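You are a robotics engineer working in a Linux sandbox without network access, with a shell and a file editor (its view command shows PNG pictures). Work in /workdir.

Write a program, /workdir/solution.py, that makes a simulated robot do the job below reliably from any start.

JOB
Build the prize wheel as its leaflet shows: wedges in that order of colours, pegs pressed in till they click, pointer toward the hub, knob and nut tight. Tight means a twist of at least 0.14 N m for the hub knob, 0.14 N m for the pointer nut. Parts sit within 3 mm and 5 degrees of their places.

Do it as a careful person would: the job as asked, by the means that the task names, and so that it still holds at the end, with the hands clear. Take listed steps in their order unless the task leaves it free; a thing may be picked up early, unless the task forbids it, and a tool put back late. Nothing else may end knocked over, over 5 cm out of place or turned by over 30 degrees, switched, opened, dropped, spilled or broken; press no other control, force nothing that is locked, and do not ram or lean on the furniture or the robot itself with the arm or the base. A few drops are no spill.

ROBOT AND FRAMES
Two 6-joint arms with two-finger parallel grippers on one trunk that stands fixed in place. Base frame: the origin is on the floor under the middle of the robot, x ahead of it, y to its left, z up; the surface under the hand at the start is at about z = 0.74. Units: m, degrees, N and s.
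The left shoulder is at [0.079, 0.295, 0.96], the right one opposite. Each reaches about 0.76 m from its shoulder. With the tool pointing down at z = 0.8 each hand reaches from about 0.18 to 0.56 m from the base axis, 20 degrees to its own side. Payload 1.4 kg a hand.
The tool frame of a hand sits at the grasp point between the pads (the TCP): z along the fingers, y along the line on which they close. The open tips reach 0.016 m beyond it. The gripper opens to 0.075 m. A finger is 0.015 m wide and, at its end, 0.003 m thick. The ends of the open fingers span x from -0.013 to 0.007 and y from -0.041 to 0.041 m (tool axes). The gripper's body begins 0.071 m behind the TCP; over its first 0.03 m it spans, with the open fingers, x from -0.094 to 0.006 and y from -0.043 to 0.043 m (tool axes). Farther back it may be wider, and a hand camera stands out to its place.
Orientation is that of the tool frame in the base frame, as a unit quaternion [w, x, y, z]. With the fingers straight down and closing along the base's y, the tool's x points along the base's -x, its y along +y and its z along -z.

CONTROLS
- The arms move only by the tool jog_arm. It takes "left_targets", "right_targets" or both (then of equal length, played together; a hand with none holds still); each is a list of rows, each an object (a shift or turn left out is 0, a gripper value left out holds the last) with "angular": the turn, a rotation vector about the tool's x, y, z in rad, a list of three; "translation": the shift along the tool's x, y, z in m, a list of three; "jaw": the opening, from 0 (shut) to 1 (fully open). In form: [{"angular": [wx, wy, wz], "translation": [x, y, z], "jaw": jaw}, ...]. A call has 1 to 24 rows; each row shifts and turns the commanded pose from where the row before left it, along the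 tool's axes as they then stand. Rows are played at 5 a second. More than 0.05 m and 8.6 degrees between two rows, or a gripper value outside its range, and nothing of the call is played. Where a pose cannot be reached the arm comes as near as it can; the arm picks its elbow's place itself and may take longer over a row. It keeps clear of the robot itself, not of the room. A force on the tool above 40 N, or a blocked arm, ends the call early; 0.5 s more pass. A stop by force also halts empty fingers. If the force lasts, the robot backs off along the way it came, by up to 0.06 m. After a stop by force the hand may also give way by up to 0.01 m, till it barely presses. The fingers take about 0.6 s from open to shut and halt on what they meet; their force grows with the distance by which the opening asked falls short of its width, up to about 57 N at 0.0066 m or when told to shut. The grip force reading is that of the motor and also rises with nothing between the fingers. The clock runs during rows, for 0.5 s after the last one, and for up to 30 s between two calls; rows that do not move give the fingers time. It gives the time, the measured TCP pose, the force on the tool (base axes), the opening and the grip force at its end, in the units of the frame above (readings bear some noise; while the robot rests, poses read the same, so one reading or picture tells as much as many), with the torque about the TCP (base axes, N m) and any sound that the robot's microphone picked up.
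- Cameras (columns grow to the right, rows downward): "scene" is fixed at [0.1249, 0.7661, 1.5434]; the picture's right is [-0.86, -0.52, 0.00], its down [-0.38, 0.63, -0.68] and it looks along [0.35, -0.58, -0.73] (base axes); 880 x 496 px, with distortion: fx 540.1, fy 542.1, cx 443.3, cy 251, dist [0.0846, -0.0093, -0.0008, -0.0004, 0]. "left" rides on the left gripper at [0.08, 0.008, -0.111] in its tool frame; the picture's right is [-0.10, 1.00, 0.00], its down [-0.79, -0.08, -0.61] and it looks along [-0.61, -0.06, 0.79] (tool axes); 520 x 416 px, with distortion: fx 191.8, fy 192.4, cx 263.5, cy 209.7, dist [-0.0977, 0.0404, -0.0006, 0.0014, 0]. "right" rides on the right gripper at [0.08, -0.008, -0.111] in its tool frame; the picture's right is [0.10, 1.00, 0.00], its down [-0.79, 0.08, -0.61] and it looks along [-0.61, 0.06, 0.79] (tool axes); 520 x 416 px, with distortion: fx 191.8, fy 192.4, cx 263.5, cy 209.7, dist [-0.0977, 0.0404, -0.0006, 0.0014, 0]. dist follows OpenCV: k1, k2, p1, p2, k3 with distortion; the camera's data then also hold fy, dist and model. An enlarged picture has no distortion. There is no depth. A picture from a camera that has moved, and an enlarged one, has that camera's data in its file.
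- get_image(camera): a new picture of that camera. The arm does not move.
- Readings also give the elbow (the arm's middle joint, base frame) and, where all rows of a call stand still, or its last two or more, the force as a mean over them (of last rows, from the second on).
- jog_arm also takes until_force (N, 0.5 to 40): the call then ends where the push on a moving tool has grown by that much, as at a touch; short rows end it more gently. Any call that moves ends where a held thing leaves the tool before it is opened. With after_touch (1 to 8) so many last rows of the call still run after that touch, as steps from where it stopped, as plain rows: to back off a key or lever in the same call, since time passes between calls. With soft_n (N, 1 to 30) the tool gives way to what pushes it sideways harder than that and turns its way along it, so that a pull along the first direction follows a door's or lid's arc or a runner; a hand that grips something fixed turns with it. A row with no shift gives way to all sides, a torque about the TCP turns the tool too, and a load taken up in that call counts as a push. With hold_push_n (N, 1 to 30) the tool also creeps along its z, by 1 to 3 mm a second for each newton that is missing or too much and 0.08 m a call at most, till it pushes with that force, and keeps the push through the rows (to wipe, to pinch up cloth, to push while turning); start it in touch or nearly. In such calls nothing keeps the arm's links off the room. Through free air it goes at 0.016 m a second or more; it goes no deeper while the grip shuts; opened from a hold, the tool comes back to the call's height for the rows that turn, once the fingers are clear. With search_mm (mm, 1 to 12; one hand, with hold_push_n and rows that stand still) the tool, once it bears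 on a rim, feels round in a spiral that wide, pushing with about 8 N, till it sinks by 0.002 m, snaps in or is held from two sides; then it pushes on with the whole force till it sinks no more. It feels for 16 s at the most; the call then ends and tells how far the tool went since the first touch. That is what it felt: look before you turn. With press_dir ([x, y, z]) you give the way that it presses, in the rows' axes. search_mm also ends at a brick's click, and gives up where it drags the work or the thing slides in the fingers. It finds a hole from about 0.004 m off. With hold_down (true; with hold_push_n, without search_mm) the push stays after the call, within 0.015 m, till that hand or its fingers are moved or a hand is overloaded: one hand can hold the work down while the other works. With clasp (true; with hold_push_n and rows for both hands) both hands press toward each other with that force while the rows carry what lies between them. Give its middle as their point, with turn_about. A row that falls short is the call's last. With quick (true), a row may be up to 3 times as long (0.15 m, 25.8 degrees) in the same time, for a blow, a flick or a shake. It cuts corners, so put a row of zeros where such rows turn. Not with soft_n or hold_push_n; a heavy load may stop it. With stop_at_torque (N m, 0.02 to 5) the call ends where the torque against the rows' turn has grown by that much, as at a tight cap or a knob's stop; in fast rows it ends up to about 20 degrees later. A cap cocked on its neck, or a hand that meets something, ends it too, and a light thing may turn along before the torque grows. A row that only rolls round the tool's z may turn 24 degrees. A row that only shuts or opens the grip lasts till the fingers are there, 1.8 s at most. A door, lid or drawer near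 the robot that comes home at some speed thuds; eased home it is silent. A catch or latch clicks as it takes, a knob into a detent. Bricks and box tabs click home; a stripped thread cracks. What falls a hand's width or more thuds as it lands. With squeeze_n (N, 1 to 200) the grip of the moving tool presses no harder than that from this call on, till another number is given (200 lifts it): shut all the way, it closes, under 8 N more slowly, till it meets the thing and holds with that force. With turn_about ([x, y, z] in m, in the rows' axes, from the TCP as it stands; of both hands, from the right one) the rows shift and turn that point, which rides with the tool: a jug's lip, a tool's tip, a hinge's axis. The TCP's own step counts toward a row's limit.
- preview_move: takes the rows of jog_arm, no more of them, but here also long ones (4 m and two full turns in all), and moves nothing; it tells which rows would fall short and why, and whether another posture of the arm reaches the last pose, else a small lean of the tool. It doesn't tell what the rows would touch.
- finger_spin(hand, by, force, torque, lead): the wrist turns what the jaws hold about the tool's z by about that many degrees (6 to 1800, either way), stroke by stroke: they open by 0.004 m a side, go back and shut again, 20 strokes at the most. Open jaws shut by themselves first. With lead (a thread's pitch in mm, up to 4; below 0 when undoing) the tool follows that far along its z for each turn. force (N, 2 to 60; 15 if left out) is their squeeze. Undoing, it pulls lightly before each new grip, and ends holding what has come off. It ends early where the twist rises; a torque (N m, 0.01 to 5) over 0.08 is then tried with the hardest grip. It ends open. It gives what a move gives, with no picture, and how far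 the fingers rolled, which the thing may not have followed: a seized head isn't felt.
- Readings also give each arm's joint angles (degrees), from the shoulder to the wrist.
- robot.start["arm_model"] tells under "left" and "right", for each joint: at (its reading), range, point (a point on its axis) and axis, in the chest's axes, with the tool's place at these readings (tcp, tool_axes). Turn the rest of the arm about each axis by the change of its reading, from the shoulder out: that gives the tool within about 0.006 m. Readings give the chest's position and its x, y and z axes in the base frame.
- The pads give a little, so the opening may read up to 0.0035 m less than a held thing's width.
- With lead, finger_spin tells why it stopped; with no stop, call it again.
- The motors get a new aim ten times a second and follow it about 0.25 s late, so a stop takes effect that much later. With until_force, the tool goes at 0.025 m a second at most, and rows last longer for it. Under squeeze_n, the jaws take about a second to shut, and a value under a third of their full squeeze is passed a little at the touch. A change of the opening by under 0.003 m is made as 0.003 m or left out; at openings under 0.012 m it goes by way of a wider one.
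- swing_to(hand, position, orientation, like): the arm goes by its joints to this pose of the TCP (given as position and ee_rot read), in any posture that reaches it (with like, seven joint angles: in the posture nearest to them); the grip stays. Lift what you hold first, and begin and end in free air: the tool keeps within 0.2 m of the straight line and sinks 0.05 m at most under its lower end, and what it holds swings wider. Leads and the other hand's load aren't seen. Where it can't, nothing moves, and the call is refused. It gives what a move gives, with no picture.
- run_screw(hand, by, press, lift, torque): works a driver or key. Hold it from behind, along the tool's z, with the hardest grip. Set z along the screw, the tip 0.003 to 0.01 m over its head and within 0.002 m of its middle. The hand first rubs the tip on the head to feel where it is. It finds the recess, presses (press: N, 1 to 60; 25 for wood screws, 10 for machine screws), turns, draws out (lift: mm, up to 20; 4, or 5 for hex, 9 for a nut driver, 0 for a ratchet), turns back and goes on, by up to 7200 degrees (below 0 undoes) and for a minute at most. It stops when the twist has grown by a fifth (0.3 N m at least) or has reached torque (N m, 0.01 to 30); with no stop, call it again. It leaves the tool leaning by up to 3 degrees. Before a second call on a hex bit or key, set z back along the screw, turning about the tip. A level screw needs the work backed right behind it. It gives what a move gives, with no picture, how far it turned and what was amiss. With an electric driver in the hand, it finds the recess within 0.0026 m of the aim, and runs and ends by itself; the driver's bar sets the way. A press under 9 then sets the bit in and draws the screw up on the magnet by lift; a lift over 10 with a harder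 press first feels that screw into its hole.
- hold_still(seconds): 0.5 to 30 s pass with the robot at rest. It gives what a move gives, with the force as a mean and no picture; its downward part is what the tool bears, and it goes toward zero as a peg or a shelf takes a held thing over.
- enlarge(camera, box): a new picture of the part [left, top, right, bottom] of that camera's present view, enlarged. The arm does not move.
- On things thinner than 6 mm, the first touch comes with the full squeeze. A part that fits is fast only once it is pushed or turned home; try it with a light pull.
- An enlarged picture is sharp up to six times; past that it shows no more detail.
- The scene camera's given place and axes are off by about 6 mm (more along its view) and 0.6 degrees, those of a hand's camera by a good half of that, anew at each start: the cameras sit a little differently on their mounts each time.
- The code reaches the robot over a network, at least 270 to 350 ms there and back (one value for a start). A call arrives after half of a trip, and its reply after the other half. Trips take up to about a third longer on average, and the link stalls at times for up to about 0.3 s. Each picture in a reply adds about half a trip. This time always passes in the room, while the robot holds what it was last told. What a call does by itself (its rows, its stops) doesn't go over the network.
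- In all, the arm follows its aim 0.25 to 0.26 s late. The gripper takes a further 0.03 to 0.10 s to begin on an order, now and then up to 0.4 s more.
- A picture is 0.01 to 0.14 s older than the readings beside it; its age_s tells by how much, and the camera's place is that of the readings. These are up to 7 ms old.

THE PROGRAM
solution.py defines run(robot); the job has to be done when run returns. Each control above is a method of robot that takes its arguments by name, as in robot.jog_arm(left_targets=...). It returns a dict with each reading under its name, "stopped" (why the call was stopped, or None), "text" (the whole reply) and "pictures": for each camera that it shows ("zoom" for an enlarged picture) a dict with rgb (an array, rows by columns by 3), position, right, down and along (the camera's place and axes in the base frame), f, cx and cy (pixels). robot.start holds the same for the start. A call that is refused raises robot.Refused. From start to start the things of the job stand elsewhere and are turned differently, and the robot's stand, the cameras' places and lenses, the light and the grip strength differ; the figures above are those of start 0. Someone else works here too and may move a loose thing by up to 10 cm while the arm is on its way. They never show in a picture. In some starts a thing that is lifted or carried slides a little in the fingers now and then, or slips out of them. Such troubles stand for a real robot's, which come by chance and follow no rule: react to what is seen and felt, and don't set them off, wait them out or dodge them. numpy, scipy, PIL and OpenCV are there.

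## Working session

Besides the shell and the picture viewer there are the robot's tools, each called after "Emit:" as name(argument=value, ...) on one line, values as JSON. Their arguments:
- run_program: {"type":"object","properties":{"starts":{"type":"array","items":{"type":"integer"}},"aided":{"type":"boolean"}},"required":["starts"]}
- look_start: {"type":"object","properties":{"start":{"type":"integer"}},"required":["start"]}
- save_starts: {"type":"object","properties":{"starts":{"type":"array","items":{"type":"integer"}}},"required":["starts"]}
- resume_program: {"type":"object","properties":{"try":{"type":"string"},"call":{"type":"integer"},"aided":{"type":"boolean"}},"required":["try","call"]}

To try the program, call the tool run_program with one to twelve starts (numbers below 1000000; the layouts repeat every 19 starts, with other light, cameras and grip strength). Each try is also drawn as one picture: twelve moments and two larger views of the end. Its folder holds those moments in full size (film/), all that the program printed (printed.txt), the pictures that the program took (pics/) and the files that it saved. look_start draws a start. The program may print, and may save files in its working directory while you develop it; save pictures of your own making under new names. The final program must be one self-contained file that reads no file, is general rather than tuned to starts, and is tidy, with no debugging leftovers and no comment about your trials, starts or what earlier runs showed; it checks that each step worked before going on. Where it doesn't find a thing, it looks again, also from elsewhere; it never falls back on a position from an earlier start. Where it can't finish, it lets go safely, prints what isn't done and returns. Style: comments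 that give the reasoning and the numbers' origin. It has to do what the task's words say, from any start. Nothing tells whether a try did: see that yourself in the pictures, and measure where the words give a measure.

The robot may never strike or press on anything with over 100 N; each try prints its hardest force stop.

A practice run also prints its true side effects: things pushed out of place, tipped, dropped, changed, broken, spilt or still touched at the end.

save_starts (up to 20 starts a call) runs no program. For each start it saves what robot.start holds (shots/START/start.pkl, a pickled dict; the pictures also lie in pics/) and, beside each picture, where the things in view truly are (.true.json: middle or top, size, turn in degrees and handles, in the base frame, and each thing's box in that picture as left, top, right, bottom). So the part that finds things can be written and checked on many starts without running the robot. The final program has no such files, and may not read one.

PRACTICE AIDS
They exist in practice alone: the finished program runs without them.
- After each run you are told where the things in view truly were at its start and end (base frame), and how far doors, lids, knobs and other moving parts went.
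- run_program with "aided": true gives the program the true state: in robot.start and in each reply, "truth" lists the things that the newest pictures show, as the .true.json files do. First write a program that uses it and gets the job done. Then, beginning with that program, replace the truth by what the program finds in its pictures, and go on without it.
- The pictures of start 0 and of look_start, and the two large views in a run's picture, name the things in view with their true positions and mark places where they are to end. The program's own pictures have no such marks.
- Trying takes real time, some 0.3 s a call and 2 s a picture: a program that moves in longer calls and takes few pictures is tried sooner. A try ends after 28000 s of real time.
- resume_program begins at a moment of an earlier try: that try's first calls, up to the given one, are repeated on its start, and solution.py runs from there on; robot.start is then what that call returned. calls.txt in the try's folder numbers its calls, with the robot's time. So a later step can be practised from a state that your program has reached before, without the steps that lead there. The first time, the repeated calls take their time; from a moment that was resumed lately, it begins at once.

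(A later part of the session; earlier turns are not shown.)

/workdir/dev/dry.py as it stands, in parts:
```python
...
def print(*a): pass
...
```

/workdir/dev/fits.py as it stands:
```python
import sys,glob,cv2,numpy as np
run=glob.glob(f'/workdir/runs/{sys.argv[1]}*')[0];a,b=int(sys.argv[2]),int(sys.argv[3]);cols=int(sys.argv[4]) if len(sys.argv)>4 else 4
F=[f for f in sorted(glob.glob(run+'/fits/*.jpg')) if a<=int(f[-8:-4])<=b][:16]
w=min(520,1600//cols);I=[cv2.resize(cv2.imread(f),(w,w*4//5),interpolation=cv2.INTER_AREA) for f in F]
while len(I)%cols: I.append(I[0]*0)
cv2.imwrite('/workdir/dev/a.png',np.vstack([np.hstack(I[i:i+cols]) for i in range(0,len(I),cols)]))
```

Emit:
run_program(starts=[19,35,36,37,115,116,117,118], aided=true)

```text
start 19: the program ran to its end; ended at 3166 s after 1362 calls; force stops 0; side effects: none; picture: runs/047_start19/film.png
truly, at the start (base frame, m): wheel stand middle [0.615, 0.122, 0.79], turned -89.0 degrees; thrust bearing middle [0.506, 0.328, 0.746], turned -123.0 degrees; wheel disc middle [0.657, 0.385, 0.756], turned -152.0 degrees; prize wedge middle [0.662, -0.039, 0.746], turned -179.0 degrees; prize wedge middle [0.52, -0.148, 0.746], turned -115.0 degrees; prize wedge middle [0.452, 0.054, 0.746], turned -35.0 degrees; prize wedge middle [0.432, -0.082, 0.746], turned -177.0 degrees; prize wedge middle [0.641, -0.137, 0.746], turned 179.0 degrees; prize wedge middle [0.565, -0.049, 0.746], turned -171.0 degrees; hub collar middle [0.456, 0.169, 0.745], turned -123.0 degrees; pointer post middle [0.409, 0.138, 0.77], turned 172.0 degrees; pointer middle [0.471, 0.41, 0.745], turned 97.0 degrees; wheel peg middle [0.369, 0.309, 0.747], turned 176.0 degrees; wheel peg middle [0.45, 0.299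, 0.747], turned 175.0 degrees; wheel peg middle [0.411, 0.507, 0.747], turned 173.0 degrees; wheel peg middle [0.481, 0.553, 0.747], turned 124.0 degrees
truly, at the end (base frame, m): wheel stand middle [0.408, 0.101, 0.79], turned -90.0 degrees; thrust bearing middle [0.408, 0.128, 0.767], turned -131.0 degrees; wheel disc middle [0.408, 0.128, 0.789], turned -30.0 degrees; prize wedge middle [0.408, 0.072, 0.791], turned -90.0 degrees; prize wedge middle [0.456, 0.1, 0.791], turned -30.0 degrees; prize wedge middle [0.455, 0.155, 0.791], turned 30.0 degrees; prize wedge middle [0.408, 0.182, 0.791], turned 90.0 degrees; prize wedge middle [0.36, 0.155, 0.791], turned 150.0 degrees; prize wedge middle [0.361, 0.1, 0.791], turned -150.0 degrees; hub collar middle [0.408, 0.128, 0.81], turned -150.0 degrees; pointer post middle [0.408, 0.025, 0.791], turned 99.0 degrees; pointer middle [0.408, 0.045, 0.826], turned -90.0 degrees; wheel peg middle [0.462, 0.097, 0.795], turned -68.0 degrees; wheel peg middle [0.354, 0.096, 0.795], turned -20.0 degrees; wheel peg middle [0.408, 0.19, 0.795], turned -53.0 degrees; wheel peg middle [0.461, 0.159, 0.795], turned -54.0 degrees
Mishap: the knob lies too far off for this grip.
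The prize wheel is built.

start 35: the program ran to its end; ended at 3298 s after 1418 calls; force stops 0; side effects: none; picture: runs/047_start35/film.png
truly, at the start (base frame, m): wheel stand middle [0.617, 0.069, 0.79], turned -90.0 degrees; thrust bearing middle [0.476, 0.081, 0.746], turned 140.0 degrees; wheel disc middle [0.609, 0.321, 0.756], turned -85.0 degrees; prize wedge middle [0.655, -0.11, 0.746], turned 167.0 degrees; prize wedge middle [0.398, -0.244, 0.746], turned -95.0 degrees; prize wedge middle [0.513, -0.21, 0.746], turned 17.0 degrees; prize wedge middle [0.436, -0.117, 0.746], turned -179.0 degrees; prize wedge middle [0.655, -0.211, 0.746], turned 91.0 degrees; prize wedge middle [0.525, -0.1, 0.746], turned 178.0 degrees; hub collar middle [0.591, -0.142, 0.745], turned -111.0 degrees; pointer post middle [0.592, -0.097, 0.77], turned 70.0 degrees; pointer middle [0.399, 0.086, 0.745], turned 36.0 degrees; wheel peg middle [0.465, 0.457, 0.747], turned -10.0 degrees; wheel peg middle [0.484, 0.387, 0.747], turned 40.0 degrees; wheel peg middle [0.453, 0.267, 0.747], turned 133.0 degrees; wheel peg middle [0.361, 0.422, 0.747], turned 45.0 degrees
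truly, at the end (base frame, m): wheel stand middle [0.41, 0.038, 0.79], turned -96.0 degrees; thrust bearing middle [0.412, 0.064, 0.767], turned 120.0 degrees; wheel disc middle [0.412, 0.064, 0.789], turned -96.0 degrees; prize wedge middle [0.406, 0.01, 0.791], turned -96.0 degrees; prize wedge middle [0.456, 0.032, 0.791], turned -36.0 degrees; prize wedge middle [0.462, 0.086, 0.791], turned 24.0 degrees; prize wedge middle [0.418, 0.118, 0.791], turned 84.0 degrees; prize wedge middle [0.367, 0.096, 0.791], turned 144.0 degrees; prize wedge middle [0.362, 0.042, 0.791], turned -156.0 degrees; hub collar middle [0.412, 0.064, 0.81], turned -151.0 degrees; pointer post middle [0.402, -0.038, 0.791], turned 79.0 degrees; pointer middle [0.404, -0.018, 0.826], turned -98.0 degrees; wheel peg middle [0.469, 0.089, 0.795], turned 134.0 degrees; wheel peg middle [0.462, 0.027, 0.795], turned -163.0 degrees; wheel peg middle [0.419, 0.126, 0.795], turned 120.0 degrees; wheel peg middle [0.406, 0.002, 0.795], turned 168.0 degrees
Mishap: the pointer does not go in.
Mishap: the right arm was stopped at 3155 s: stopped in row 9 (right hand): the held thing left the tool; the commanded pose is now the measured one.
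The prize wheel is built.

start 36: the program ran to its end; ended at 3266 s after 1401 calls; force stops 0; side effects: none; picture: runs/047_start36/film.png
truly, at the start (base frame, m): wheel stand middle [0.611, 0.039, 0.79], turned -86.0 degrees; thrust bearing middle [0.374, -0.107, 0.746], turned 113.0 degrees; wheel disc middle [0.621, 0.305, 0.756], turned -114.0 degrees; prize wedge middle [0.617, -0.166, 0.746], turned 15.0 degrees; prize wedge middle [0.385, -0.265, 0.746], turned 138.0 degrees; prize wedge middle [0.496, -0.233, 0.746], turned -98.0 degrees; prize wedge middle [0.488, -0.302, 0.746], turned 92.0 degrees; prize wedge middle [0.655, -0.255, 0.746], turned 88.0 degrees; prize wedge middle [0.525, -0.15, 0.746], turned 178.0 degrees; hub collar middle [0.45, -0.13, 0.745], turned -31.0 degrees; pointer post middle [0.418, 0.047, 0.77], turned 85.0 degrees; pointer middle [0.494, 0.123, 0.745], turned -162.0 degrees; wheel peg middle [0.474, 0.344, 0.747], turned 145.0 degrees; wheel peg middle [0.483, 0.194, 0.747], turned 87.0 degrees; wheel peg middle [0.474, 0.057, 0.747], turned 0.0 degrees; wheel peg middle [0.391, -0.051, 0.747], turned -87.0 degrees
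truly, at the end (base frame, m): wheel stand middle [0.425, -0.078, 0.79], turned -85.0 degrees; thrust bearing middle [0.423, -0.053, 0.767], turned 66.0 degrees; wheel disc middle [0.423, -0.053, 0.789], turned 156.0 degrees; prize wedge middle [0.429, -0.107, 0.791], turned -84.0 degrees; prize wedge middle [0.473, -0.075, 0.791], turned -24.0 degrees; prize wedge middle [0.467, -0.02, 0.791], turned 36.0 degrees; prize wedge middle [0.417, 0.003, 0.791], turned 95.0 degrees; prize wedge middle [0.373, -0.029, 0.791], turned 156.0 degrees; prize wedge middle [0.378, -0.085, 0.791], turned -144.0 degrees; hub collar middle [0.423, -0.052, 0.81], turned -9.0 degrees; pointer post middle [0.432, -0.154, 0.791], turned 61.0 degrees; pointer middle [0.43, -0.134, 0.826], turned -86.0 degrees; wheel peg middle [0.367, -0.027, 0.795], turned 90.0 degrees; wheel peg middle [0.48, -0.078, 0.795], turned 58.0 degrees; wheel peg middle [0.373, -0.089, 0.795], turned 90.0 degrees; wheel peg middle [0.417, 0.009, 0.795], turned -167.0 degrees
Mishap: the peg 2 is not where it was.
Mishap: the right arm was stopped at 3140 s: stopped in row 9 (right hand): the held thing left the tool; the commanded pose is now the measured one.
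The prize wheel is built.

start 37: the program ran to its end; ended at 3231 s after 1367 calls; force stops 0; side effects: none; picture: runs/047_start37/film.png
truly, at the start (base frame, m): wheel stand middle [0.614, 0.007, 0.79], turned -91.0 degrees; thrust bearing middle [0.509, 0.302, 0.746], turned 119.0 degrees; wheel disc middle [0.692, 0.262, 0.756], turned -146.0 degrees; prize wedge middle [0.678, -0.156, 0.746], turned -170.0 degrees; prize wedge middle [0.469, -0.272, 0.746], turned 173.0 degrees; prize wedge middle [0.602, -0.263, 0.746], turned 73.0 degrees; prize wedge middle [0.441, -0.131, 0.746], turned -109.0 degrees; prize wedge middle [0.691, -0.262, 0.746], turned 179.0 degrees; prize wedge middle [0.547, -0.168, 0.746], turned -166.0 degrees; hub collar middle [0.495, 0.05, 0.745], turned -3.0 degrees; pointer post middle [0.62, -0.194, 0.77], turned -9.0 degrees; pointer middle [0.539, 0.233, 0.745], turned -94.0 degrees; wheel peg middle [0.496, 0.376, 0.747], turned 39.0 degrees; wheel peg middle [0.489, 0.105, 0.747], turned -53.0 degrees; wheel peg middle [0.505, -0.028, 0.747], turned -158.0 degrees; wheel peg middle [0.413, 0.076, 0.747], turned 165.0 degrees
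truly, at the end (base frame, m): wheel stand middle [0.449, -0.117, 0.79], turned -92.0 degrees; thrust bearing middle [0.45, -0.091, 0.767], turned 82.0 degrees; wheel disc middle [0.45, -0.091, 0.789], turned -152.0 degrees; prize wedge middle [0.448, -0.146, 0.791], turned -92.0 degrees; prize wedge middle [0.496, -0.12, 0.791], turned -32.0 degrees; prize wedge middle [0.499, -0.066, 0.791], turned 28.0 degrees; prize wedge middle [0.452, -0.036, 0.791], turned 88.0 degrees; prize wedge middle [0.404, -0.062, 0.791], turned 148.0 degrees; prize wedge middle [0.402, -0.116, 0.791], turned -152.0 degrees; hub collar middle [0.45, -0.091, 0.81], turned -32.0 degrees; pointer post middle [0.446, -0.193, 0.791], turned -11.0 degrees; pointer middle [0.446, -0.173, 0.826], turned -93.0 degrees; wheel peg middle [0.505, -0.062, 0.795], turned 136.0 degrees; wheel peg middle [0.502, -0.124, 0.795], turned -31.0 degrees; wheel peg middle [0.395, -0.12, 0.795], turned -174.0 degrees; wheel peg middle [0.397, -0.058, 0.795], turned 99.0 degrees
Mishap: the right arm was stopped at 3058 s: stopped in row 9 (right hand): the held thing left the tool; the commanded pose is now the measured one.
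The prize wheel is built.

start 115: the program ran to its end; ended at 2253 s after 859 calls; force stops 0; side effects: none; picture: runs/047_start115/film.png
truly, at the start (base frame, m): wheel stand middle [0.54, -0.081, 0.79], turned -90.0 degrees; thrust bearing middle [0.303, 0.042, 0.746], turned 5.0 degrees; wheel disc middle [0.596, 0.203, 0.756], turned 154.0 degrees; prize wedge middle [0.563, -0.271, 0.746], turned 106.0 degrees; prize wedge middle [0.349, -0.373, 0.746], turned 12.0 degrees; prize wedge middle [0.439, -0.36, 0.746], turned 18.0 degrees; prize wedge middle [0.34, -0.266, 0.746], turned -167.0 degrees; prize wedge middle [0.536, -0.399, 0.746], turned -113.0 degrees; prize wedge middle [0.429, -0.255, 0.746], turned -175.0 degrees; hub collar middle [0.355, -0.189, 0.745], turned 147.0 degrees; pointer post middle [0.388, -0.066, 0.77], turned 37.0 degrees; pointer middle [0.429, 0.139, 0.745], turned -164.0 degrees; wheel peg middle [0.327, -0.04, 0.747], turned 144.0 degrees; wheel peg middle [0.557, 0.063, 0.747], turned 164.0 degrees; wheel peg middle [0.414, 0.249, 0.747], turned 85.0 degrees; wheel peg middle [0.4, -0.167, 0.747], turned 159.0 degrees
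truly, at the end (base frame, m): wheel stand middle [0.425, -0.099, 0.79], turned -87.0 degrees; wheel disc middle [0.596, 0.203, 0.756], turned 154.0 degrees; prize wedge middle [0.563, -0.271, 0.746], turned 106.0 degrees; prize wedge middle [0.349, -0.373, 0.746], turned 12.0 degrees; prize wedge middle [0.439, -0.36, 0.746], turned 18.0 degrees; prize wedge middle [0.34, -0.266, 0.746], turned -167.0 degrees; prize wedge middle [0.536, -0.399, 0.746], turned -113.0 degrees; prize wedge middle [0.429, -0.255, 0.746], turned -175.0 degrees; hub collar middle [0.572, -0.119, 0.745], turned -175.0 degrees; pointer post middle [0.429, -0.176, 0.791], turned 119.0 degrees; pointer middle [0.429, 0.139, 0.745], turned -164.0 degrees; wheel peg middle [0.557, 0.063, 0.747], turned 164.0 degrees; wheel peg middle [0.414, 0.249, 0.747], turned 85.0 degrees; wheel peg middle [0.393, -0.308, 0.747], turned 47.0 degrees; wheel peg middle [0.37, 0.315, 0.747], turned 160.0 degrees; wheel peg middle [0.433, 0.331, 0.747], turned -29.0 degrees
Mishap: dev drop 214.
Mishap: the knob is not where it was.
Mishap: the knob is not where it was.
Mishap: the knob is not where it was.
Mishap: dev drop 380.
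Mishap: dev drop 474.
Mishap: dev drop 502.
Mishap: the bearing is nowhere to be seen.
Mishap: dev drop 632.
Mishap: the bearing is nowhere to be seen.
Mishap: the knob is not where it was.
Mishap: the knob is not where it was.
Not done: bearing, disc, red wedge, yellow wedge, blue wedge, orange wedge, green wedge, purple wedge, peg 1, peg 2, peg 3, peg 4, peg 5, peg 6, collar, knob, pointer, nut

start 116: the program ran to its end; ended at 3207 s after 1213 calls; force stops 0; side effects: none; picture: runs/047_start116/film.png
truly, at the start (base frame, m): wheel stand middle [0.59, 0.069, 0.79], turned -90.0 degrees; thrust bearing middle [0.48, 0.167, 0.746], turned 168.0 degrees; wheel disc middle [0.669, 0.304, 0.756], turned -95.0 degrees; prize wedge middle [0.613, -0.101, 0.746], turned 124.0 degrees; prize wedge middle [0.386, -0.237, 0.746], turned -22.0 degrees; prize wedge middle [0.532, -0.228, 0.746], turned -74.0 degrees; prize wedge middle [0.388, -0.131, 0.746], turned -75.0 degrees; prize wedge middle [0.655, -0.214, 0.746], turned 27.0 degrees; prize wedge middle [0.448, 0.038, 0.746], turned -88.0 degrees; hub collar middle [0.401, 0.096, 0.745], turned -2.0 degrees; pointer post middle [0.423, -0.058, 0.77], turned -167.0 degrees; pointer middle [0.509, 0.362, 0.745], turned -165.0 degrees; wheel peg middle [0.446, 0.553, 0.747], turned 62.0 degrees; wheel peg middle [0.497, 0.493, 0.747], turned 109.0 degrees; wheel peg middle [0.733, 0.168, 0.747], turned -63.0 degrees; wheel peg middle [0.547, 0.299, 0.747], turned 83.0 degrees
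truly, at the end (base frame, m): wheel stand middle [0.412, -0.057, 0.79], turned -89.0 degrees; thrust bearing middle [0.489, 0.12, 0.756], turned 30.0 degrees; wheel disc middle [0.669, 0.304, 0.756], turned -95.0 degrees; prize wedge middle [0.613, -0.101, 0.746], turned 124.0 degrees; prize wedge middle [0.386, -0.237, 0.746], turned -22.0 degrees; prize wedge middle [0.532, -0.228, 0.746], turned -74.0 degrees; prize wedge middle [0.419, 0.462, 0.746], turned 2.0 degrees; prize wedge middle [0.655, -0.214, 0.746], turned 27.0 degrees; prize wedge middle [0.549, 0.229, 0.746], turned -77.0 degrees; hub collar middle [0.494, 0.423, 0.745], turned 53.0 degrees; pointer post middle [0.413, -0.134, 0.791], turned -178.0 degrees; pointer middle [0.509, 0.362, 0.745], turned -165.0 degrees; wheel peg middle [0.733, 0.168, 0.747], turned -63.0 degrees; wheel peg middle [0.547, 0.299, 0.747], turned 83.0 degrees; wheel peg middle [0.354, 0.282, 0.747], turned 56.0 degrees; wheel peg middle [0.526, -0.127, 0.747], turned -119.0 degrees
Mishap: dev drop 143.
Mishap: dev drop 172.
Mishap: the bearing is nowhere to be seen.
Mishap: dev drop 305.
Mishap: the bearing is nowhere to be seen.
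Mishap: dev drop 474.
Mishap: the bearing is not where it was.
Mishap: dev drop 603.
Mishap: the bearing is nowhere to be seen.
Mishap: the nut is not where it was.
Mishap: the nut is not where it was.
Mishap: the fingers did not close on the nut.
Mishap: dev drop 921.
Mishap: dev drop 946.
Mishap: dev drop 964.
Mishap: no hand can move the knob as it has to.
Mishap: dev drop 1110.
Mishap: dev drop 1184.
Mishap: dev drop 1210.
failed

start 117: the program ran to its end; ended at 2963 s after 1093 calls; force stops 0; side effects: none; picture: runs/047_start117/film.png
truly, at the start (base frame, m): wheel stand middle [0.559, -0.034, 0.79], turned -89.0 degrees; thrust bearing middle [0.681, 0.072, 0.746], turned -123.0 degrees; wheel disc middle [0.559, 0.238, 0.756], turned 23.0 degrees; prize wedge middle [0.556, -0.193, 0.746], turned -171.0 degrees; prize wedge middle [0.319, -0.358, 0.746], turned 40.0 degrees; prize wedge middle [0.471, -0.286, 0.746], turned 179.0 degrees; prize wedge middle [0.328, -0.247, 0.746], turned -135.0 degrees; prize wedge middle [0.584, -0.324, 0.746], turned -154.0 degrees; prize wedge middle [0.373, -0.085, 0.746], turned -177.0 degrees; hub collar middle [0.602, 0.101, 0.745], turned 141.0 degrees; pointer post middle [0.487, -0.216, 0.77], turned 158.0 degrees; pointer middle [0.371, 0.367, 0.745], turned -90.0 degrees; wheel peg middle [0.423, 0.021, 0.747], turned -75.0 degrees; wheel peg middle [0.418, 0.208, 0.747], turned 36.0 degrees; wheel peg middle [0.455, 0.016, 0.747], turned -75.0 degrees; wheel peg middle [0.43, 0.101, 0.747], turned -147.0 degrees
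truly, at the end (base frame, m): wheel stand middle [0.374, -0.044, 0.79], turned -85.0 degrees; thrust bearing middle [0.538, 0.377, 0.756], turned -119.0 degrees; wheel disc middle [0.559, 0.238, 0.756], turned 23.0 degrees; prize wedge middle [0.556, -0.193, 0.746], turned -171.0 degrees; prize wedge middle [0.319, -0.358, 0.746], turned 40.0 degrees; prize wedge middle [0.471, -0.286, 0.746], turned 179.0 degrees; prize wedge middle [0.328, -0.247, 0.746], turned -135.0 degrees; prize wedge middle [0.584, -0.324, 0.746], turned -154.0 degrees; prize wedge middle [0.409, -0.214, 0.746], turned 102.0 degrees; hub collar middle [0.479, 0.46, 0.745], turned 85.0 degrees; pointer post middle [0.38, -0.12, 0.791], turned 63.0 degrees; pointer middle [0.371, 0.367, 0.745], turned -90.0 degrees; wheel peg middle [0.422, 0.287, 0.747], turned -28.0 degrees; wheel peg middle [0.418, 0.208, 0.747], turned 36.0 degrees; wheel peg middle [0.46, 0.348, 0.747], turned 12.0 degrees; wheel peg middle [0.43, 0.101, 0.747], turned -147.0 degrees
Mishap: the peg 6 is not where it was.
Mishap: dev drop 176.
Mishap: dev drop 219.
Mishap: dev drop 298.
Mishap: the knob is not where it was.
Mishap: the knob is not where it was.
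Mishap: the knob is nowhere to be seen.
Mishap: dev drop 527.
Mishap: the nut is nowhere to be seen.
Mishap: dev drop 661.
Mishap: dev drop 688.
Mishap: the bearing is not where it was.
Mishap: the bearing is not where it was.
Mishap: the bearing is not where it was.
Mishap: the bearing is not where it was.
Mishap: the bearing is nowhere to be seen.
Mishap: no hand can move the knob as it has to.
Mishap: the nut is not where it was.
Mishap: dev drop 1034.
Mishap: the knob is not where it was.
Mishap: the bearing is not where it was.
Not done: bearing, disc, red wedge, yellow wedge, blue wedge, orange wedge, green wedge, purple wedge, peg 1, peg 2, peg 3, peg 4, peg 5, peg 6, collar, knob, pointer, nut

start 118: the program ran to its end; ended at 3436 s after 1279 calls; force stops 0; side effects: none; picture: runs/047_start118/film.png
truly, at the start (base frame, m): wheel stand middle [0.605, 0.057, 0.79], turned -85.0 degrees; thrust bearing middle [0.465, 0.01, 0.746], turned -13.0 degrees; wheel disc middle [0.621, 0.339, 0.756], turned -1.0 degrees; prize wedge middle [0.596, -0.14, 0.746], turned -18.0 degrees; prize wedge middle [0.379, -0.238, 0.746], turned 88.0 degrees; prize wedge middle [0.495, -0.23, 0.746], turned -173.0 degrees; prize wedge middle [0.395, -0.138, 0.746], turned -20.0 degrees; prize wedge middle [0.629, -0.24, 0.746], turned -121.0 degrees; prize wedge middle [0.495, -0.129, 0.746], turned -1.0 degrees; hub collar middle [0.472, 0.383, 0.745], turned 142.0 degrees; pointer post middle [0.451, 0.06, 0.77], turned -120.0 degrees; pointer middle [0.491, 0.265, 0.745], turned 70.0 degrees; wheel peg middle [0.571, 0.46, 0.747], turned -166.0 degrees; wheel peg middle [0.413, 0.124, 0.747], turned -137.0 degrees; wheel peg middle [0.594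, 0.211, 0.747], turned -171.0 degrees; wheel peg middle [0.548, 0.193, 0.747], turned -161.0 degrees
truly, at the end (base frame, m): wheel stand middle [0.42, 0.017, 0.79], turned -83.0 degrees; thrust bearing middle [0.564, 0.071, 0.755], turned -123.0 degrees; wheel disc middle [0.621, 0.339, 0.756], turned -1.0 degrees; prize wedge middle [0.596, -0.14, 0.746], turned -18.0 degrees; prize wedge middle [0.379, -0.238, 0.746], turned 88.0 degrees; prize wedge middle [0.495, -0.23, 0.746], turned -173.0 degrees; prize wedge middle [0.395, -0.138, 0.746], turned -20.0 degrees; prize wedge middle [0.629, -0.24, 0.746], turned -121.0 degrees; prize wedge middle [0.495, -0.129, 0.746], turned -1.0 degrees; hub collar middle [0.47, 0.357, 0.745], turned 104.0 degrees; pointer post middle [0.429, -0.059, 0.791], turned -12.0 degrees; pointer middle [0.491, 0.265, 0.745], turned 70.0 degrees; wheel peg middle [0.571, 0.46, 0.747], turned -166.0 degrees; wheel peg middle [0.419, 0.524, 0.747], turned -155.0 degrees; wheel peg middle [0.594, 0.211, 0.747], turned -171.0 degrees; wheel peg middle [0.548, 0.193, 0.747], turned -161.0 degrees
Mishap: dev drop 158.
Mishap: the bearing is nowhere to be seen.
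Mishap: dev drop 298.
Mishap: the bearing is nowhere to be seen.
Mishap: dev drop 477.
Mishap: the bearing is not where it was.
Mishap: the knob is not where it was.
Mishap: the bearing is not where it was.
Mishap: dev drop 671.
Mishap: the fingers did not close on the nut.
Mishap: the fingers did not close on the nut.
Mishap: dev drop 815.
Mishap: the fingers did not close on the collar.
Mishap: the collar is not where it was.
Mishap: the bearing is not where it was.
Mishap: the knob is not where it was.
Mishap: the bearing is nowhere to be seen.
Mishap: the bearing is nowhere to be seen.
Mishap: the knob is not where it was.
Mishap: the bearing is nowhere to be seen.
Not done: bearing, disc, red wedge, yellow wedge, blue wedge, orange wedge, green wedge, purple wedge, peg 1, peg 2, peg 3, peg 4, peg 5, peg 6, collar, knob, pointer, nut
```

```bash
cd /workdir; for s in 35 36 37; do n=$(grep "left the tool" runs/047_start$s/log.txt | head -1 | cut -d' ' -f1 | tr -d '#'); echo == $s $n; awk -v a=$((n-12)) -v b=$((n+75)) '{k=substr($1,2)+0} k>=a && k<=b' runs/047_start$s/log.txt | grep -v "travel\|settle\|glide\|inspect\|TEXT\|~ gap\|CHECK" | cut -c1-170 | head -34; done
```

```text
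== 35 1355
#1343 ~ stroke 40 [0.9 -1.8 -0.6] gap 20.70 Mz 100
#1347 stroke 41 [-0.1 -1.9 -0.8] gap 21.10 Mz 140
#1351 T peg(464,30,55 y0 t0) peg(408,4,55 y0 t0)
#1351 stroke 42 [1.8 -1.1 -1.7] gap 21.50 Mz 140
#1355 T stand(410,38,50 y-96 t0) disc(412,64,49 y-96 t0) wedge(407,10,51 y-96 t0) wedge(457,33,51 y-36 t0) wedge(462,87,51 y24 t0) collar(412,64,70 y0 t0) post(403,-38,51
#1355 HEARD/STOP None stopped in row 9 (right hand): the held thing left the tool; the commanded pose is now the measured one
#1355 TROUBLE the right arm was stopped at 3155 s: stopped in row 9 (right hand): the held thing left the tool; the commanded pose is now the measured one
#1367 relocate disc 0.62 [-0.2 -0.3 -1.9] [-4.9 -4.2 -0.3]
#1367 relocate stand 0.44 [0.7 -0.1 -1.8] [0.6 -0.2 0.2]
#1367 HOVER nut right 0.42
#1370 sight stand q 0.52 merit 0.00 [0.2 0.2 0.3] [1.0 -0.9 -0.8]
#1373 reach nut [0.2 -0.1 1.6]
#1375 ~ stroke 43 [-1.8 0.2 1.3] gap 21.10 Mz 110
#1378 T wedge(418,118,51 y84 t0)
#1379 stroke 44 [-1.9 0.5 -1.9] gap 21.10 Mz 160
#1383 stroke 45 [-0.7 2.0 -2.2] gap 21.10 Mz 200
#1386 T peg(462,27,55 y0 t0)
#1401 tighten [4.0 11.0 20.0 22.0 26.0 28.0 29.0 28.0 28.0 28.0 28.0 31.0 27.0 45.0 32.0]
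#1406 sight stand q 0.59 merit 0.00 [-0.6 -0.1 -0.5] [-1.2 0.4 0.5]
#1407 spot nut q 0.72 merit 0.64 [0.7 -0.6 -0.6] [0.4 -0.2 1.0]
#1416 relocate disc 0.63 [-0.0 -0.0 -0.2] [-0.5 0.3 -0.0]
#1416 relocate stand 0.49 [0.3 0.1 0.0] [0.3 0.0 0.0]
#1418 RESULT []
#1418 VERDICT stand 26/50/0; bearing 0/27/0; disc 0/49/0; wedge 54/51/0y0 54/51/0y0 55/51/0y0 54/51/0y0 55/51/0y0 55/51/0y0; collar 0/70/0; post 102/51/0; pointer 82/86/0
#1418 END real 2448.55
== 36 1348
#1336 ~ stroke 40 [1.4 -2.6 -1.2] gap 21.10 Mz 90
#1340 ~ stroke 41 [0.5 -2.3 -0.9] gap 20.70 Mz 70
#1344 ~ stroke 42 [3.3 -2.8 -1.3] gap 21.10 Mz 130
#1348 T stand(425,-78,50 y-85 t0) wedge(473,-74,51 y-24 t0) collar(423,-52,70 y0 t0) post(433,-154,51 y0 t0) pointer(430,-134,86 y-86 t0) peg(480,-77,55 y0 t0) peg(417,9,
#1348 HEARD/STOP None stopped in row 9 (right hand): the held thing left the tool; the commanded pose is now the measured one
#1348 TROUBLE the right arm was stopped at 3140 s: stopped in row 9 (right hand): the held thing left the tool; the commanded pose is now the measured one
#1360 relocate disc 0.61 [-0.0 0.0 -0.3] [-2.5 -3.3 -0.4]
#1360 relocate stand 0.39 [0.3 -0.3 -0.8] [0.4 0.1 -0.2]
#1360 HOVER nut right 0.21
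#1363 sight stand q 0.45 merit 0.00 [0.4 0.1 0.7] [-0.2 0.5 -0.5]
#1366 reach nut [-0.5 -0.2 1.0]
#1368 stroke 43 [-1.9 0.0 1.1] gap 21.50 Mz 150
#1372 stroke 44 [-1.1 0.6 -0.7] gap 21.50 Mz 200
#1384 tighten [0.0 9.0 19.0 22.0 34.0 31.0 23.0 24.0 30.0]
#1389 sight stand q 0.55 merit 0.00 [-0.5 -0.0 -0.0] [-0.9 -0.2 0.4]
#1390 spot nut q 0.69 merit 0.62 [0.3 0.4 -0.2] [0.0 -0.5 1.4]
#1399 relocate disc 0.60 [0.0 0.1 0.0] [0.3 -0.8 -0.0]
#1399 relocate stand 0.49 [0.1 0.1 -0.1] [0.3 0.2 0.1]
#1401 RESULT []
#1401 VERDICT stand 25/50/0; bearing 0/27/0; disc 0/49/0; wedge 54/51/0y1 55/51/0y1 55/51/0y1 56/51/0y0 55/51/0y1 55/51/0y1; collar 1/70/0; post 101/51/0; pointer 81/86/0
#1401 END real 2415.33
== 37 1286
#1274 ~ stroke 42 [3.0 -1.6 -0.2] gap 21.40 Mz 100
#1278 stroke 43 [-0.1 -2.0 -1.2] gap 21.10 Mz 170
#1281 T bearing(451,-91,27 y0 t0)
#1282 ~ stroke 44 [4.6 -1.1 -1.1] gap 21.00 Mz 130
#1286 T stand(449,-117,50 y-92 t0) disc(450,-91,49 y-152 t0) wedge(448,-146,51 y-92 t0) wedge(496,-120,51 y-32 t0) wedge(499,-65,51 y28 t0) wedge(402,-117,51 y-152 t0) co
#1286 HEARD/STOP None stopped in row 9 (right hand): the held thing left the tool; the commanded pose is now the measured one
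#1286 TROUBLE the right arm was stopped at 3058 s: stopped in row 9 (right hand): the held thing left the tool; the commanded pose is now the measured one
#1298 relocate disc 0.61 [-0.1 0.1 -0.8] [-1.9 -2.7 -0.1]
#1298 relocate stand 0.51 [0.4 -0.2 -0.5] [-0.1 0.0 -0.3]
#1298 HOVER nut right 0.24
#1301 sight stand q 0.53 merit 0.00 [0.3 -0.1 0.1] [-0.2 0.5 -0.3]
#1304 reach nut [-1.0 -0.3 0.4]
#1305 T peg(505,-62,55 y0 t0)
#1306 ~ stroke 45 [-0.9 0.0 1.2] gap 21.40 Mz 70
#1309 T wedge(452,-36,51 y88 t0)
#1310 stroke 46 [-0.1 0.7 0.3] gap 21.40 Mz 140
#1314 ~ stroke 47 [0.2 1.1 -0.8] gap 21.40 Mz 120
#1318 ~ stroke 48 [-1.5 0.2 0.0] gap 21.40 Mz 120
#1322 ~ stroke 49 [-0.9 0.7 0.0] gap 21.40 Mz 110
#1326 stroke 50 [-0.2 0.9 0.3] gap 21.40 Mz 140
#1350 tighten [-1.0 15.0 21.0 22.0 24.0 25.0 22.0 22.0 22.0 20.0 25.0 31.0 28.0 32.0 25.0 29.0 28.0 29.0 34.0 32.0 35.0]
#1355 sight stand q 0.57 merit 0.00 [-0.6 0.0 -0.6] [-0.3 -0.6 0.1]
#1356 spot nut q 0.70 merit 0.62 [0.3 0.1 1.2] [0.1 -0.8 1.9]
```

```bash
cd /workdir; cat dev/f.sh; n=$(grep "pointer does not" runs/047_start35/log.txt | head -1 | cut -d' ' -f1 | tr -d '#'); echo $n; awk -v a=$((n-65)) -v b=$((n+70)) '{k=substr($1,2)+0} k>=a && k<=b' runs/047_start35/log.txt | grep -v "travel\|glide\|inspect\|TEXT\|~ gap\|CHECK\|~ settle\|change in" | cut -c1-150 | grep -v "^#[0-9]* T [^p]" | head -90
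```

```text
awk -F'[# ]' -v a=$2 -v b=$3 '!/^#/ || ($2>=a && $2<=b)' /workdir/runs/$1*/log.txt | grep -v "change in\|glide\|travel\|~ settle\|TEXT\|HEARD/STOP None\|turn costs${4:+\|$4}" | sed 's/ merit 0.00//; s/ trim.*//; s/; the commanded.*//' | cut -c1-${W:-150}
1085
#1020 ~ T post(409,-33,59 y0 t1)
#1020 lower 16.67 -> 6.50 push 0.00 [1.7 1.4] 3.00
#1021 ~ T post(409,-33,53 y0 t1)
#1021 lower 6.50 -> 0.47 push 0.00 [1.5 1.3] 2.10
#1022 T post(409,-32,51 y0 t0)
#1024 spot post q 0.72 merit 0.65 [0.1 -0.6 -0.4] [0.7 1.8 -0.1]
#1024 PLAN pointer left cost 0.42 final True tilt 16.00 width 16.20 span 16.20
#1029 spot pointer q 0.92 merit 0.92 [0.1 -0.1 -0.1] [0.4 0.6 0.3]
#1031 settle [-0.9 -0.6 -2.5] trim [0.3 -0.2 0.1] [0.8 1.3 2.6]
#1032 reach pointer [-2.8 -2.0 0.1]
#1033 settle [0.2 0.7 1.2] trim [0.1 -0.3 0.1] [0.6 0.8 1.6]
#1034 gap 15.20 of 16.20
#1035 ~ T pointer(416,-10,135 y-93 t1)
#1036 ~ T pointer(410,-13,128 y-94 t1)
#1037 held pointer q 0.87 merit 0.00 [-0.7 -0.0 0.8] [-1.0 0.6 -0.0]
#1038 sight stand q 0.83 merit 0.00 [0.0 0.0 0.3] [0.1 -1.9 -0.7]
#1039 ~ T pointer(413,-15,112 y-94 t0)
#1040 settle [0.4 -0.5 1.0] trim [-0.2 0.0 -0.0] [-0.6 0.4 1.8]
#1041 ~ T pointer(412,-15,105 y-94 t1)
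#1041 probe sunk -0.78 [-0.0 -0.3] [-0.9 1.3 1.9]
#1042 probe sunk -0.47 [-0.2 -0.5] [-2.2 2.9 2.3]
#1043 probe sunk -0.24 [-0.1 -0.5] [-4.8 3.6 2.4]
#1044 probe sunk 0.09 [-0.5 -0.1] [1.1 -1.2 5.6]
#1045 probe sunk 0.16 [-0.5 -0.2] [2.9 -2.5 7.3]
#1046 ~ T pointer(410,-13,124 y-94 t2)
#1047 ~ T pointer(411,-15,130 y-94 t1)
#1049 held pointer q 0.87 merit 0.00 [0.0 -0.1 -0.0] [0.0 0.1 0.0]
#1050 sight stand q 0.83 merit 0.00 [0.0 0.0 -0.2] [-1.1 -1.1 0.1]
#1051 ~ T pointer(412,-17,111 y-94 t1)
#1052 ~ T pointer(412,-18,113 y-94 t1)
#1052 settle [-0.0 -0.4 3.0] trim [-0.1 -0.2 -0.0] [0.6 -0.3 -0.0]
#1053 ~ T pointer(412,-18,108 y-94 t1)
#1053 settle [-0.0 -0.3 -1.8] trim [-0.2 -0.2 -0.0] [0.6 -0.1 1.1]
#1054 ~ T pointer(411,-17,105 y-94 t1)
#1054 probe sunk -0.76 [0.3 -0.6] [-2.3 1.4 1.7]
#1055 probe sunk -0.73 [0.4 -0.7] [0.5 -1.2 3.5]
#1056 probe sunk -0.49 [0.2 -0.5] [0.7 0.4 4.3]
#1057 probe sunk -0.20 [0.3 -0.5] [-7.3 6.8 3.6]
#1058 probe sunk 0.02 [0.1 -0.4] [-0.4 -1.7 6.0]
#1059 ~ T pointer(410,-16,124 y-94 t2)
#1060 ~ T pointer(412,-14,126 y-94 t1)
#1062 held pointer q 0.86 merit 0.00 [0.1 0.0 -0.0] [-0.0 0.0 0.0]
#1063 sight stand q 0.80 merit 0.00 [-0.1 -0.0 -0.1] [0.3 0.8 -0.0]
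#1064 ~ T pointer(411,-16,110 y-94 t1)
#1065 settle [-1.1 0.8 0.8] trim [-0.3 -0.3 0.0] [1.1 -1.0 3.0]
#1066 settle [1.0 -1.1 0.7] trim [-0.2 -0.2 -0.0] [0.6 -0.4 2.6]
#1067 settle [-0.5 0.4 -0.6] trim [-0.2 -0.3 -0.0] [0.8 -0.5 2.8]
#1068 ~ T pointer(412,-16,105 y-94 t1)
#1068 probe sunk -0.56 [1.2 -0.5] [-4.5 4.0 1.3]
#1069 probe sunk -0.43 [1.2 -0.6] [-3.9 2.1 1.8]
#1070 probe sunk -0.76 [1.2 -0.5] [1.4 -1.1 3.2]
#1071 probe sunk -0.44 [1.2 -0.5] [-3.9 2.8 3.7]
#1072 probe sunk -0.09 [1.0 -0.4] [-0.5 -0.8 5.9]
#1075 ~ T pointer(411,-15,129 y-94 t1)
#1076 held pointer q 0.86 merit 0.00 [-0.0 -0.1 -0.0] [0.0 0.0 0.0]
#1077 sight stand q 0.82 merit 0.00 [-0.0 -0.0 0.1] [0.5 -0.2 0.1]
#1078 ~ T pointer(413,-17,114 y-95 t1)
#1079 settle [0.3 -0.5 2.3] trim [-0.3 -0.1 0.0] [-0.2 -0.2 1.0]
#1080 probe sunk -0.47 [0.6 -0.8] [-1.5 2.0 1.4]
#1081 probe sunk -0.27 [0.6 -0.7] [-3.1 2.0 1.6]
#1082 probe sunk 0.01 [0.6 -0.8] [-3.9 3.9 2.6]
#1083 probe sunk 0.31 [0.5 -0.7] [-2.3 1.0 4.2]
#1084 probe sunk 0.33 [0.3 -0.5] [-2.3 2.7 4.5]
#1085 ~ T pointer(410,-15,123 y-94 t1)
#1085 TROUBLE the pointer does not go in
#1086 ~ T pointer(409,-14,121 y-94 t1)
#1087 ~ T pointer(410,-14,166 y-94 t1)
#1088 ~ T pointer(407,576,28 y1 t2)
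#1089 ~ T pointer(408,577,33 y2 t1)
#1090 ~ T pointer(407,577,20 y2 t1)
#1090 lower 28.25 -> 14.69 push 0.00 [-1.5 -1.6] 0.80
#1091 ~ T pointer(410,579,8 y2 t1)
#1091 lower 14.69 -> 2.53 push 0.00 [1.5 0.7] 1.80
#1092 lower 2.53 -> 1.81 push 0.00 [1.0 0.4] 1.90
#1093 ~ T pointer(408,577,5 y2 t1)
#1093 lower 1.81 -> -0.70 push 3.00 [-1.6 -0.5] 5.30
#1104 relocate disc 0.61 [-0.0 -0.0 0.0] [0.3 3.7 -0.3]
#1104 relocate stand 0.53 [0.1 -0.0 0.2] [0.3 -0.5 0.7]
#1104 PLAN pointer left cost 1.11 final True tilt 24.00 width 16.20 span 16.20
#1107 spot pointer q 0.92 merit 0.92 [-0.0 -0.2 -0.3] [-0.3 -1.0 -0.1]
#1109 settle [-1.6 -1.5 -2.4] trim [0.0 -0.3 -0.0] [1.5 0.8 2.0]
#1110 settle [1.4 0.7 0.3] trim [0.1 -0.2 -0.0] [0.7 0.4 1.8]
#1111 settle [0.6 0.2 1.4] trim [0.1 -0.2 -0.1] [0.5 0.3 1.3]
#1112 reach pointer [-0.2 -0.6 1.6]
#1113 gap 15.20 of 16.20
#1114 ~ T pointer(416,-10,134 y-94 t0)
#1115 ~ T pointer(410,-13,128 y-95 t2)
#1116 held pointer q 0.85 merit 0.00 [-0.2 0.6 -0.5] [-1.2 -0.4 0.1]
#1117 sight stand q 0.72 merit 0.00 [-0.4 -0.0 -0.0] [-0.3 -2.2 -0.7]
#1118 ~ T pointer(413,-14,112 y-94 t1)
```

```bash
cd /workdir; python3 - <<'E'
import glob,re,collections
st=collections.defaultdict(list)
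for f in sorted(glob.glob('runs/04[2-7]_start*/log.txt')):
    cur=None
    for l in open(f):
        m=re.match(r'#(\d+) PLAN (.*?) (left|right) cost \S+ final (\w+) tilt (\S+)',l)
        if m: cur=[m[2],0,f[5:-8],m[1],m[5]] if m[4]=='True' else None; cur and st[re.sub(r'\w+ wedge','wedge',re.sub(r' \d','',m[2]))].append(cur)
        if cur and re.match(r'#\d+ held ',l): cur[1]+=1
for k,v in st.items():
    print(k,sorted(collections.Counter(c[1] for c in v).items()),[(c[2][-7:],c[3],c[1]) for c in v if c[1]>2])
E
python3 dev/fits.py 047_start35 1037 1063 3
```

```text
bearing [(0, 3), (1, 20)] []
disc [(0, 2), (1, 19)] []
wedge [(0, 12), (1, 121)] []
peg [(0, 21), (1, 101), (2, 3), (3, 1), (4, 1)] [('start49', '447', 3), ('start32', '383', 4)]
collar [(0, 2), (1, 13)] []
knob [(0, 2), (1, 13)] []
post [(1, 15), (2, 2)] []
pointer [(1, 10), (2, 3), (3, 1), (4, 1)] [('start35', '1024', 4), ('start36', '1103', 3)]
nut [(0, 1), (1, 13)] []
```

View /workdir/dev/a.png

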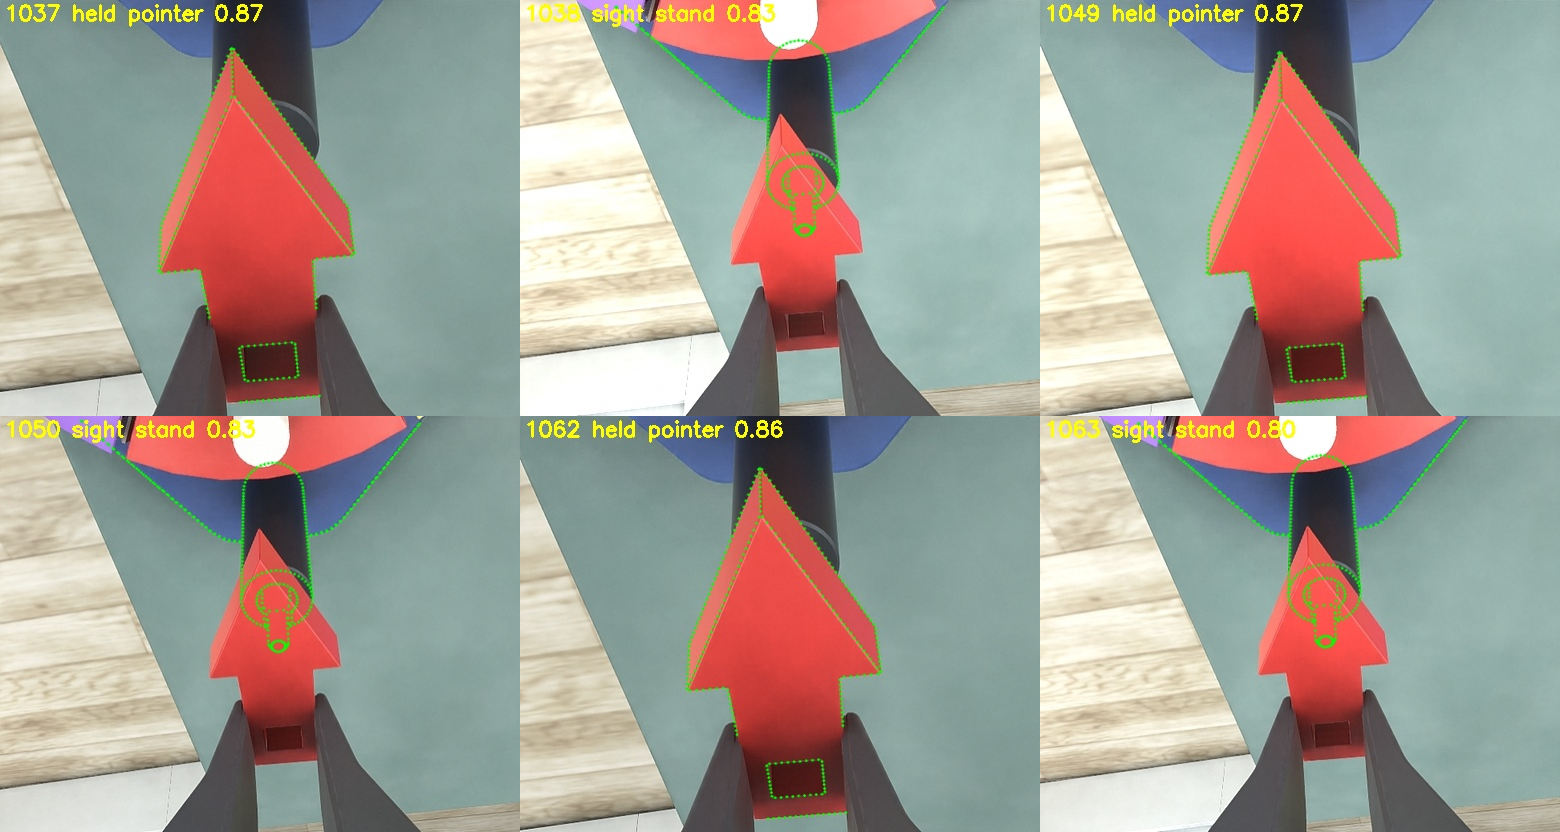

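```bash
cd /workdir; W=170 bash dev/f.sh 046_start32 388 446 "inspect" | grep -v "probe sunk -\|settle" | head -40; W=200 bash dev/f.sh 047_start19 1 2000 | grep -B5 -A12 "too far off" | grep -v settle | head -30
```

```text
#388 spot peg 5 q 0.93 merit 0.93 [0.0 -0.1 -0.5] [-0.1 0.6 0.3]
#391 reach peg 5 [0.8 0.2 1.7]
#392 gap 12.60 of 14.00
#393 ~ T peg(422,70,110 y0 t0)
#394 ~ T peg(419,68,104 y0 t1)
#395 held peg 5 q 0.75 [-0.5 -0.0 0.1] [0.5 0.4 0.1]
#396 sight disc q 0.50 [0.2 0.1 0.1] [-1.6 0.2 -2.1]
#397 spot orange wedge q 0.63 merit 0.31 [0.2 0.2 2.5] [-0.6 -1.2 -0.1]
#398 ~ T peg(419,67,82 y0 t0)
#399 ~ T peg(418,64,83 y0 t0)
#400 ~ T peg(417,67,81 y0 t0)
#401 ~ T peg(416,68,75 y0 t1)
#401 probe sunk 1.91 [0.5 1.4] [-2.1 0.4 1.8]
#402 probe sunk 2.40 [0.7 1.4] [-1.8 0.3 2.4]
#403 probe sunk 2.74 [1.2 1.0] [-2.2 0.2 3.2]
#404 T wedge(422,5,51 y-22 t1)
#404 probe sunk 2.97 [1.5 0.8] [-0.8 0.3 2.2]
#405 T disc(371,26,49 y-23 t1) wedge(364,83,51 y97 t1)
#405 probe sunk 3.11 [2.1 0.3] [-1.5 0.4 3.7]
#406 T wedge(320,47,51 y157 t0) peg(418,68,102 y0 t1)
#409 held peg 5 q 0.77 [-0.1 0.4 0.1] [0.1 -0.2 0.1]
#410 sight disc q 0.49 [0.0 0.0 -1.5] [-1.0 -0.5 -0.6]
#411 spot orange wedge q 0.69 merit 0.35 [0.1 0.3 0.5] [-0.5 -0.7 -0.0]
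#412 ~ T peg(416,66,81 y0 t0)
#413 ~ T peg(417,65,83 y0 t0)
#415 ~ T peg(417,65,74 y0 t0)
#415 probe sunk 2.17 [1.7 -0.6] [0.0 -0.4 3.9]
#416 probe sunk 2.17 [1.7 -0.6] [-0.2 0.5 3.2]
#417 T wedge(415,59,50 y37 t2) wedge(320,47,52 y157 t2)
#417 probe sunk 2.47 [1.8 -0.8] [-1.6 0.1 2.9]
#418 probe sunk 2.58 [2.3 -1.3] [-1.1 0.4 4.1]
#419 T wedge(327,-7,53 y-144 t2) wedge(377,-29,52 y-84 t2)
#419 probe sunk 2.82 [2.5 -1.3] [-1.8 0.2 4.1]
#420 T wedge(326,-7,51 y-144 t0) wedge(377,-29,51 y-84 t0) wedge(415,58,51 y37 t0) wedge(320,47,51 y156 t0) peg(418,65,100 y0 t0)
#421 ~ T peg(415,67,96 y0 t1)
#422 ~ T peg(415,66,100 y0 t1)
#423 held peg 5 q 0.76 [-0.3 -0.1 0.1] [0.1 -0.2 0.0]
#424 sight disc q 0.46 [0.1 -0.0 -0.6] [1.3 0.4 -0.3]
#425 spot orange wedge q 0.67 merit 0.34 [0.0 0.2 0.2] [-0.8 -0.7 -0.1]
#426 ~ T peg(418,65,79 y0 t0)
#778 T collar(405,130,70 y0 t0)
#780 spot collar q 0.83 merit 0.58 [2.1 1.5 -0.1] [-0.0 -0.2 -1.6]
#780 CHECKPOINT
#780 PLAN knob left cost 0.50 final True tilt 0.00 width 29.00 span 29.00
#783 spot knob q 0.86 merit 0.86 [-0.0 -0.0 18.9] [0.1 1.0 -1.4]
#783 TROUBLE the knob lies too far off for this grip
#786 CHECKPOINT
#795 relocate disc 0.65 [-0.1 -0.1 -0.2] [0.2 -1.5 0.2]
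#795 relocate stand 0.61 [-0.1 -0.1 0.2] [0.0 0.2 -0.2]
#795 inspect red wedge 0.88 0.79 [0.1 -0.0 0.1] [0.2 -0.5 -0.4]
#795 inspect yellow wedge 0.90 0.56 [-0.0 -0.1 0.0] [0.2 -0.5 0.2]
#795 inspect blue wedge 0.84 0.68 [-0.2 -0.0 -0.0] [-0.1 -0.4 0.0]
#795 inspect orange wedge 0.85 0.67 [-0.2 -0.1 -0.4] [-0.2 -0.4 0.1]
#795 inspect green wedge 0.71 0.64 [0.3 0.9 0.2] [-0.4 -0.0 1.2]
#795 inspect purple wedge 0.91 0.83 [-0.1 -0.1 0.0] [0.2 -0.1 -0.5]
#795 inspect peg 1 0.98 0.76 [0.2 0.0 -0.8] [-0.3 0.1 1.3]
#795 inspect peg 2 0.96 0.69 [0.1 0.1 -0.4] [-0.4 0.2 1.0]
#795 inspect peg 3 0.94 0.69 [0.2 0.1 0.9] [-0.5 0.1 1.3]
```

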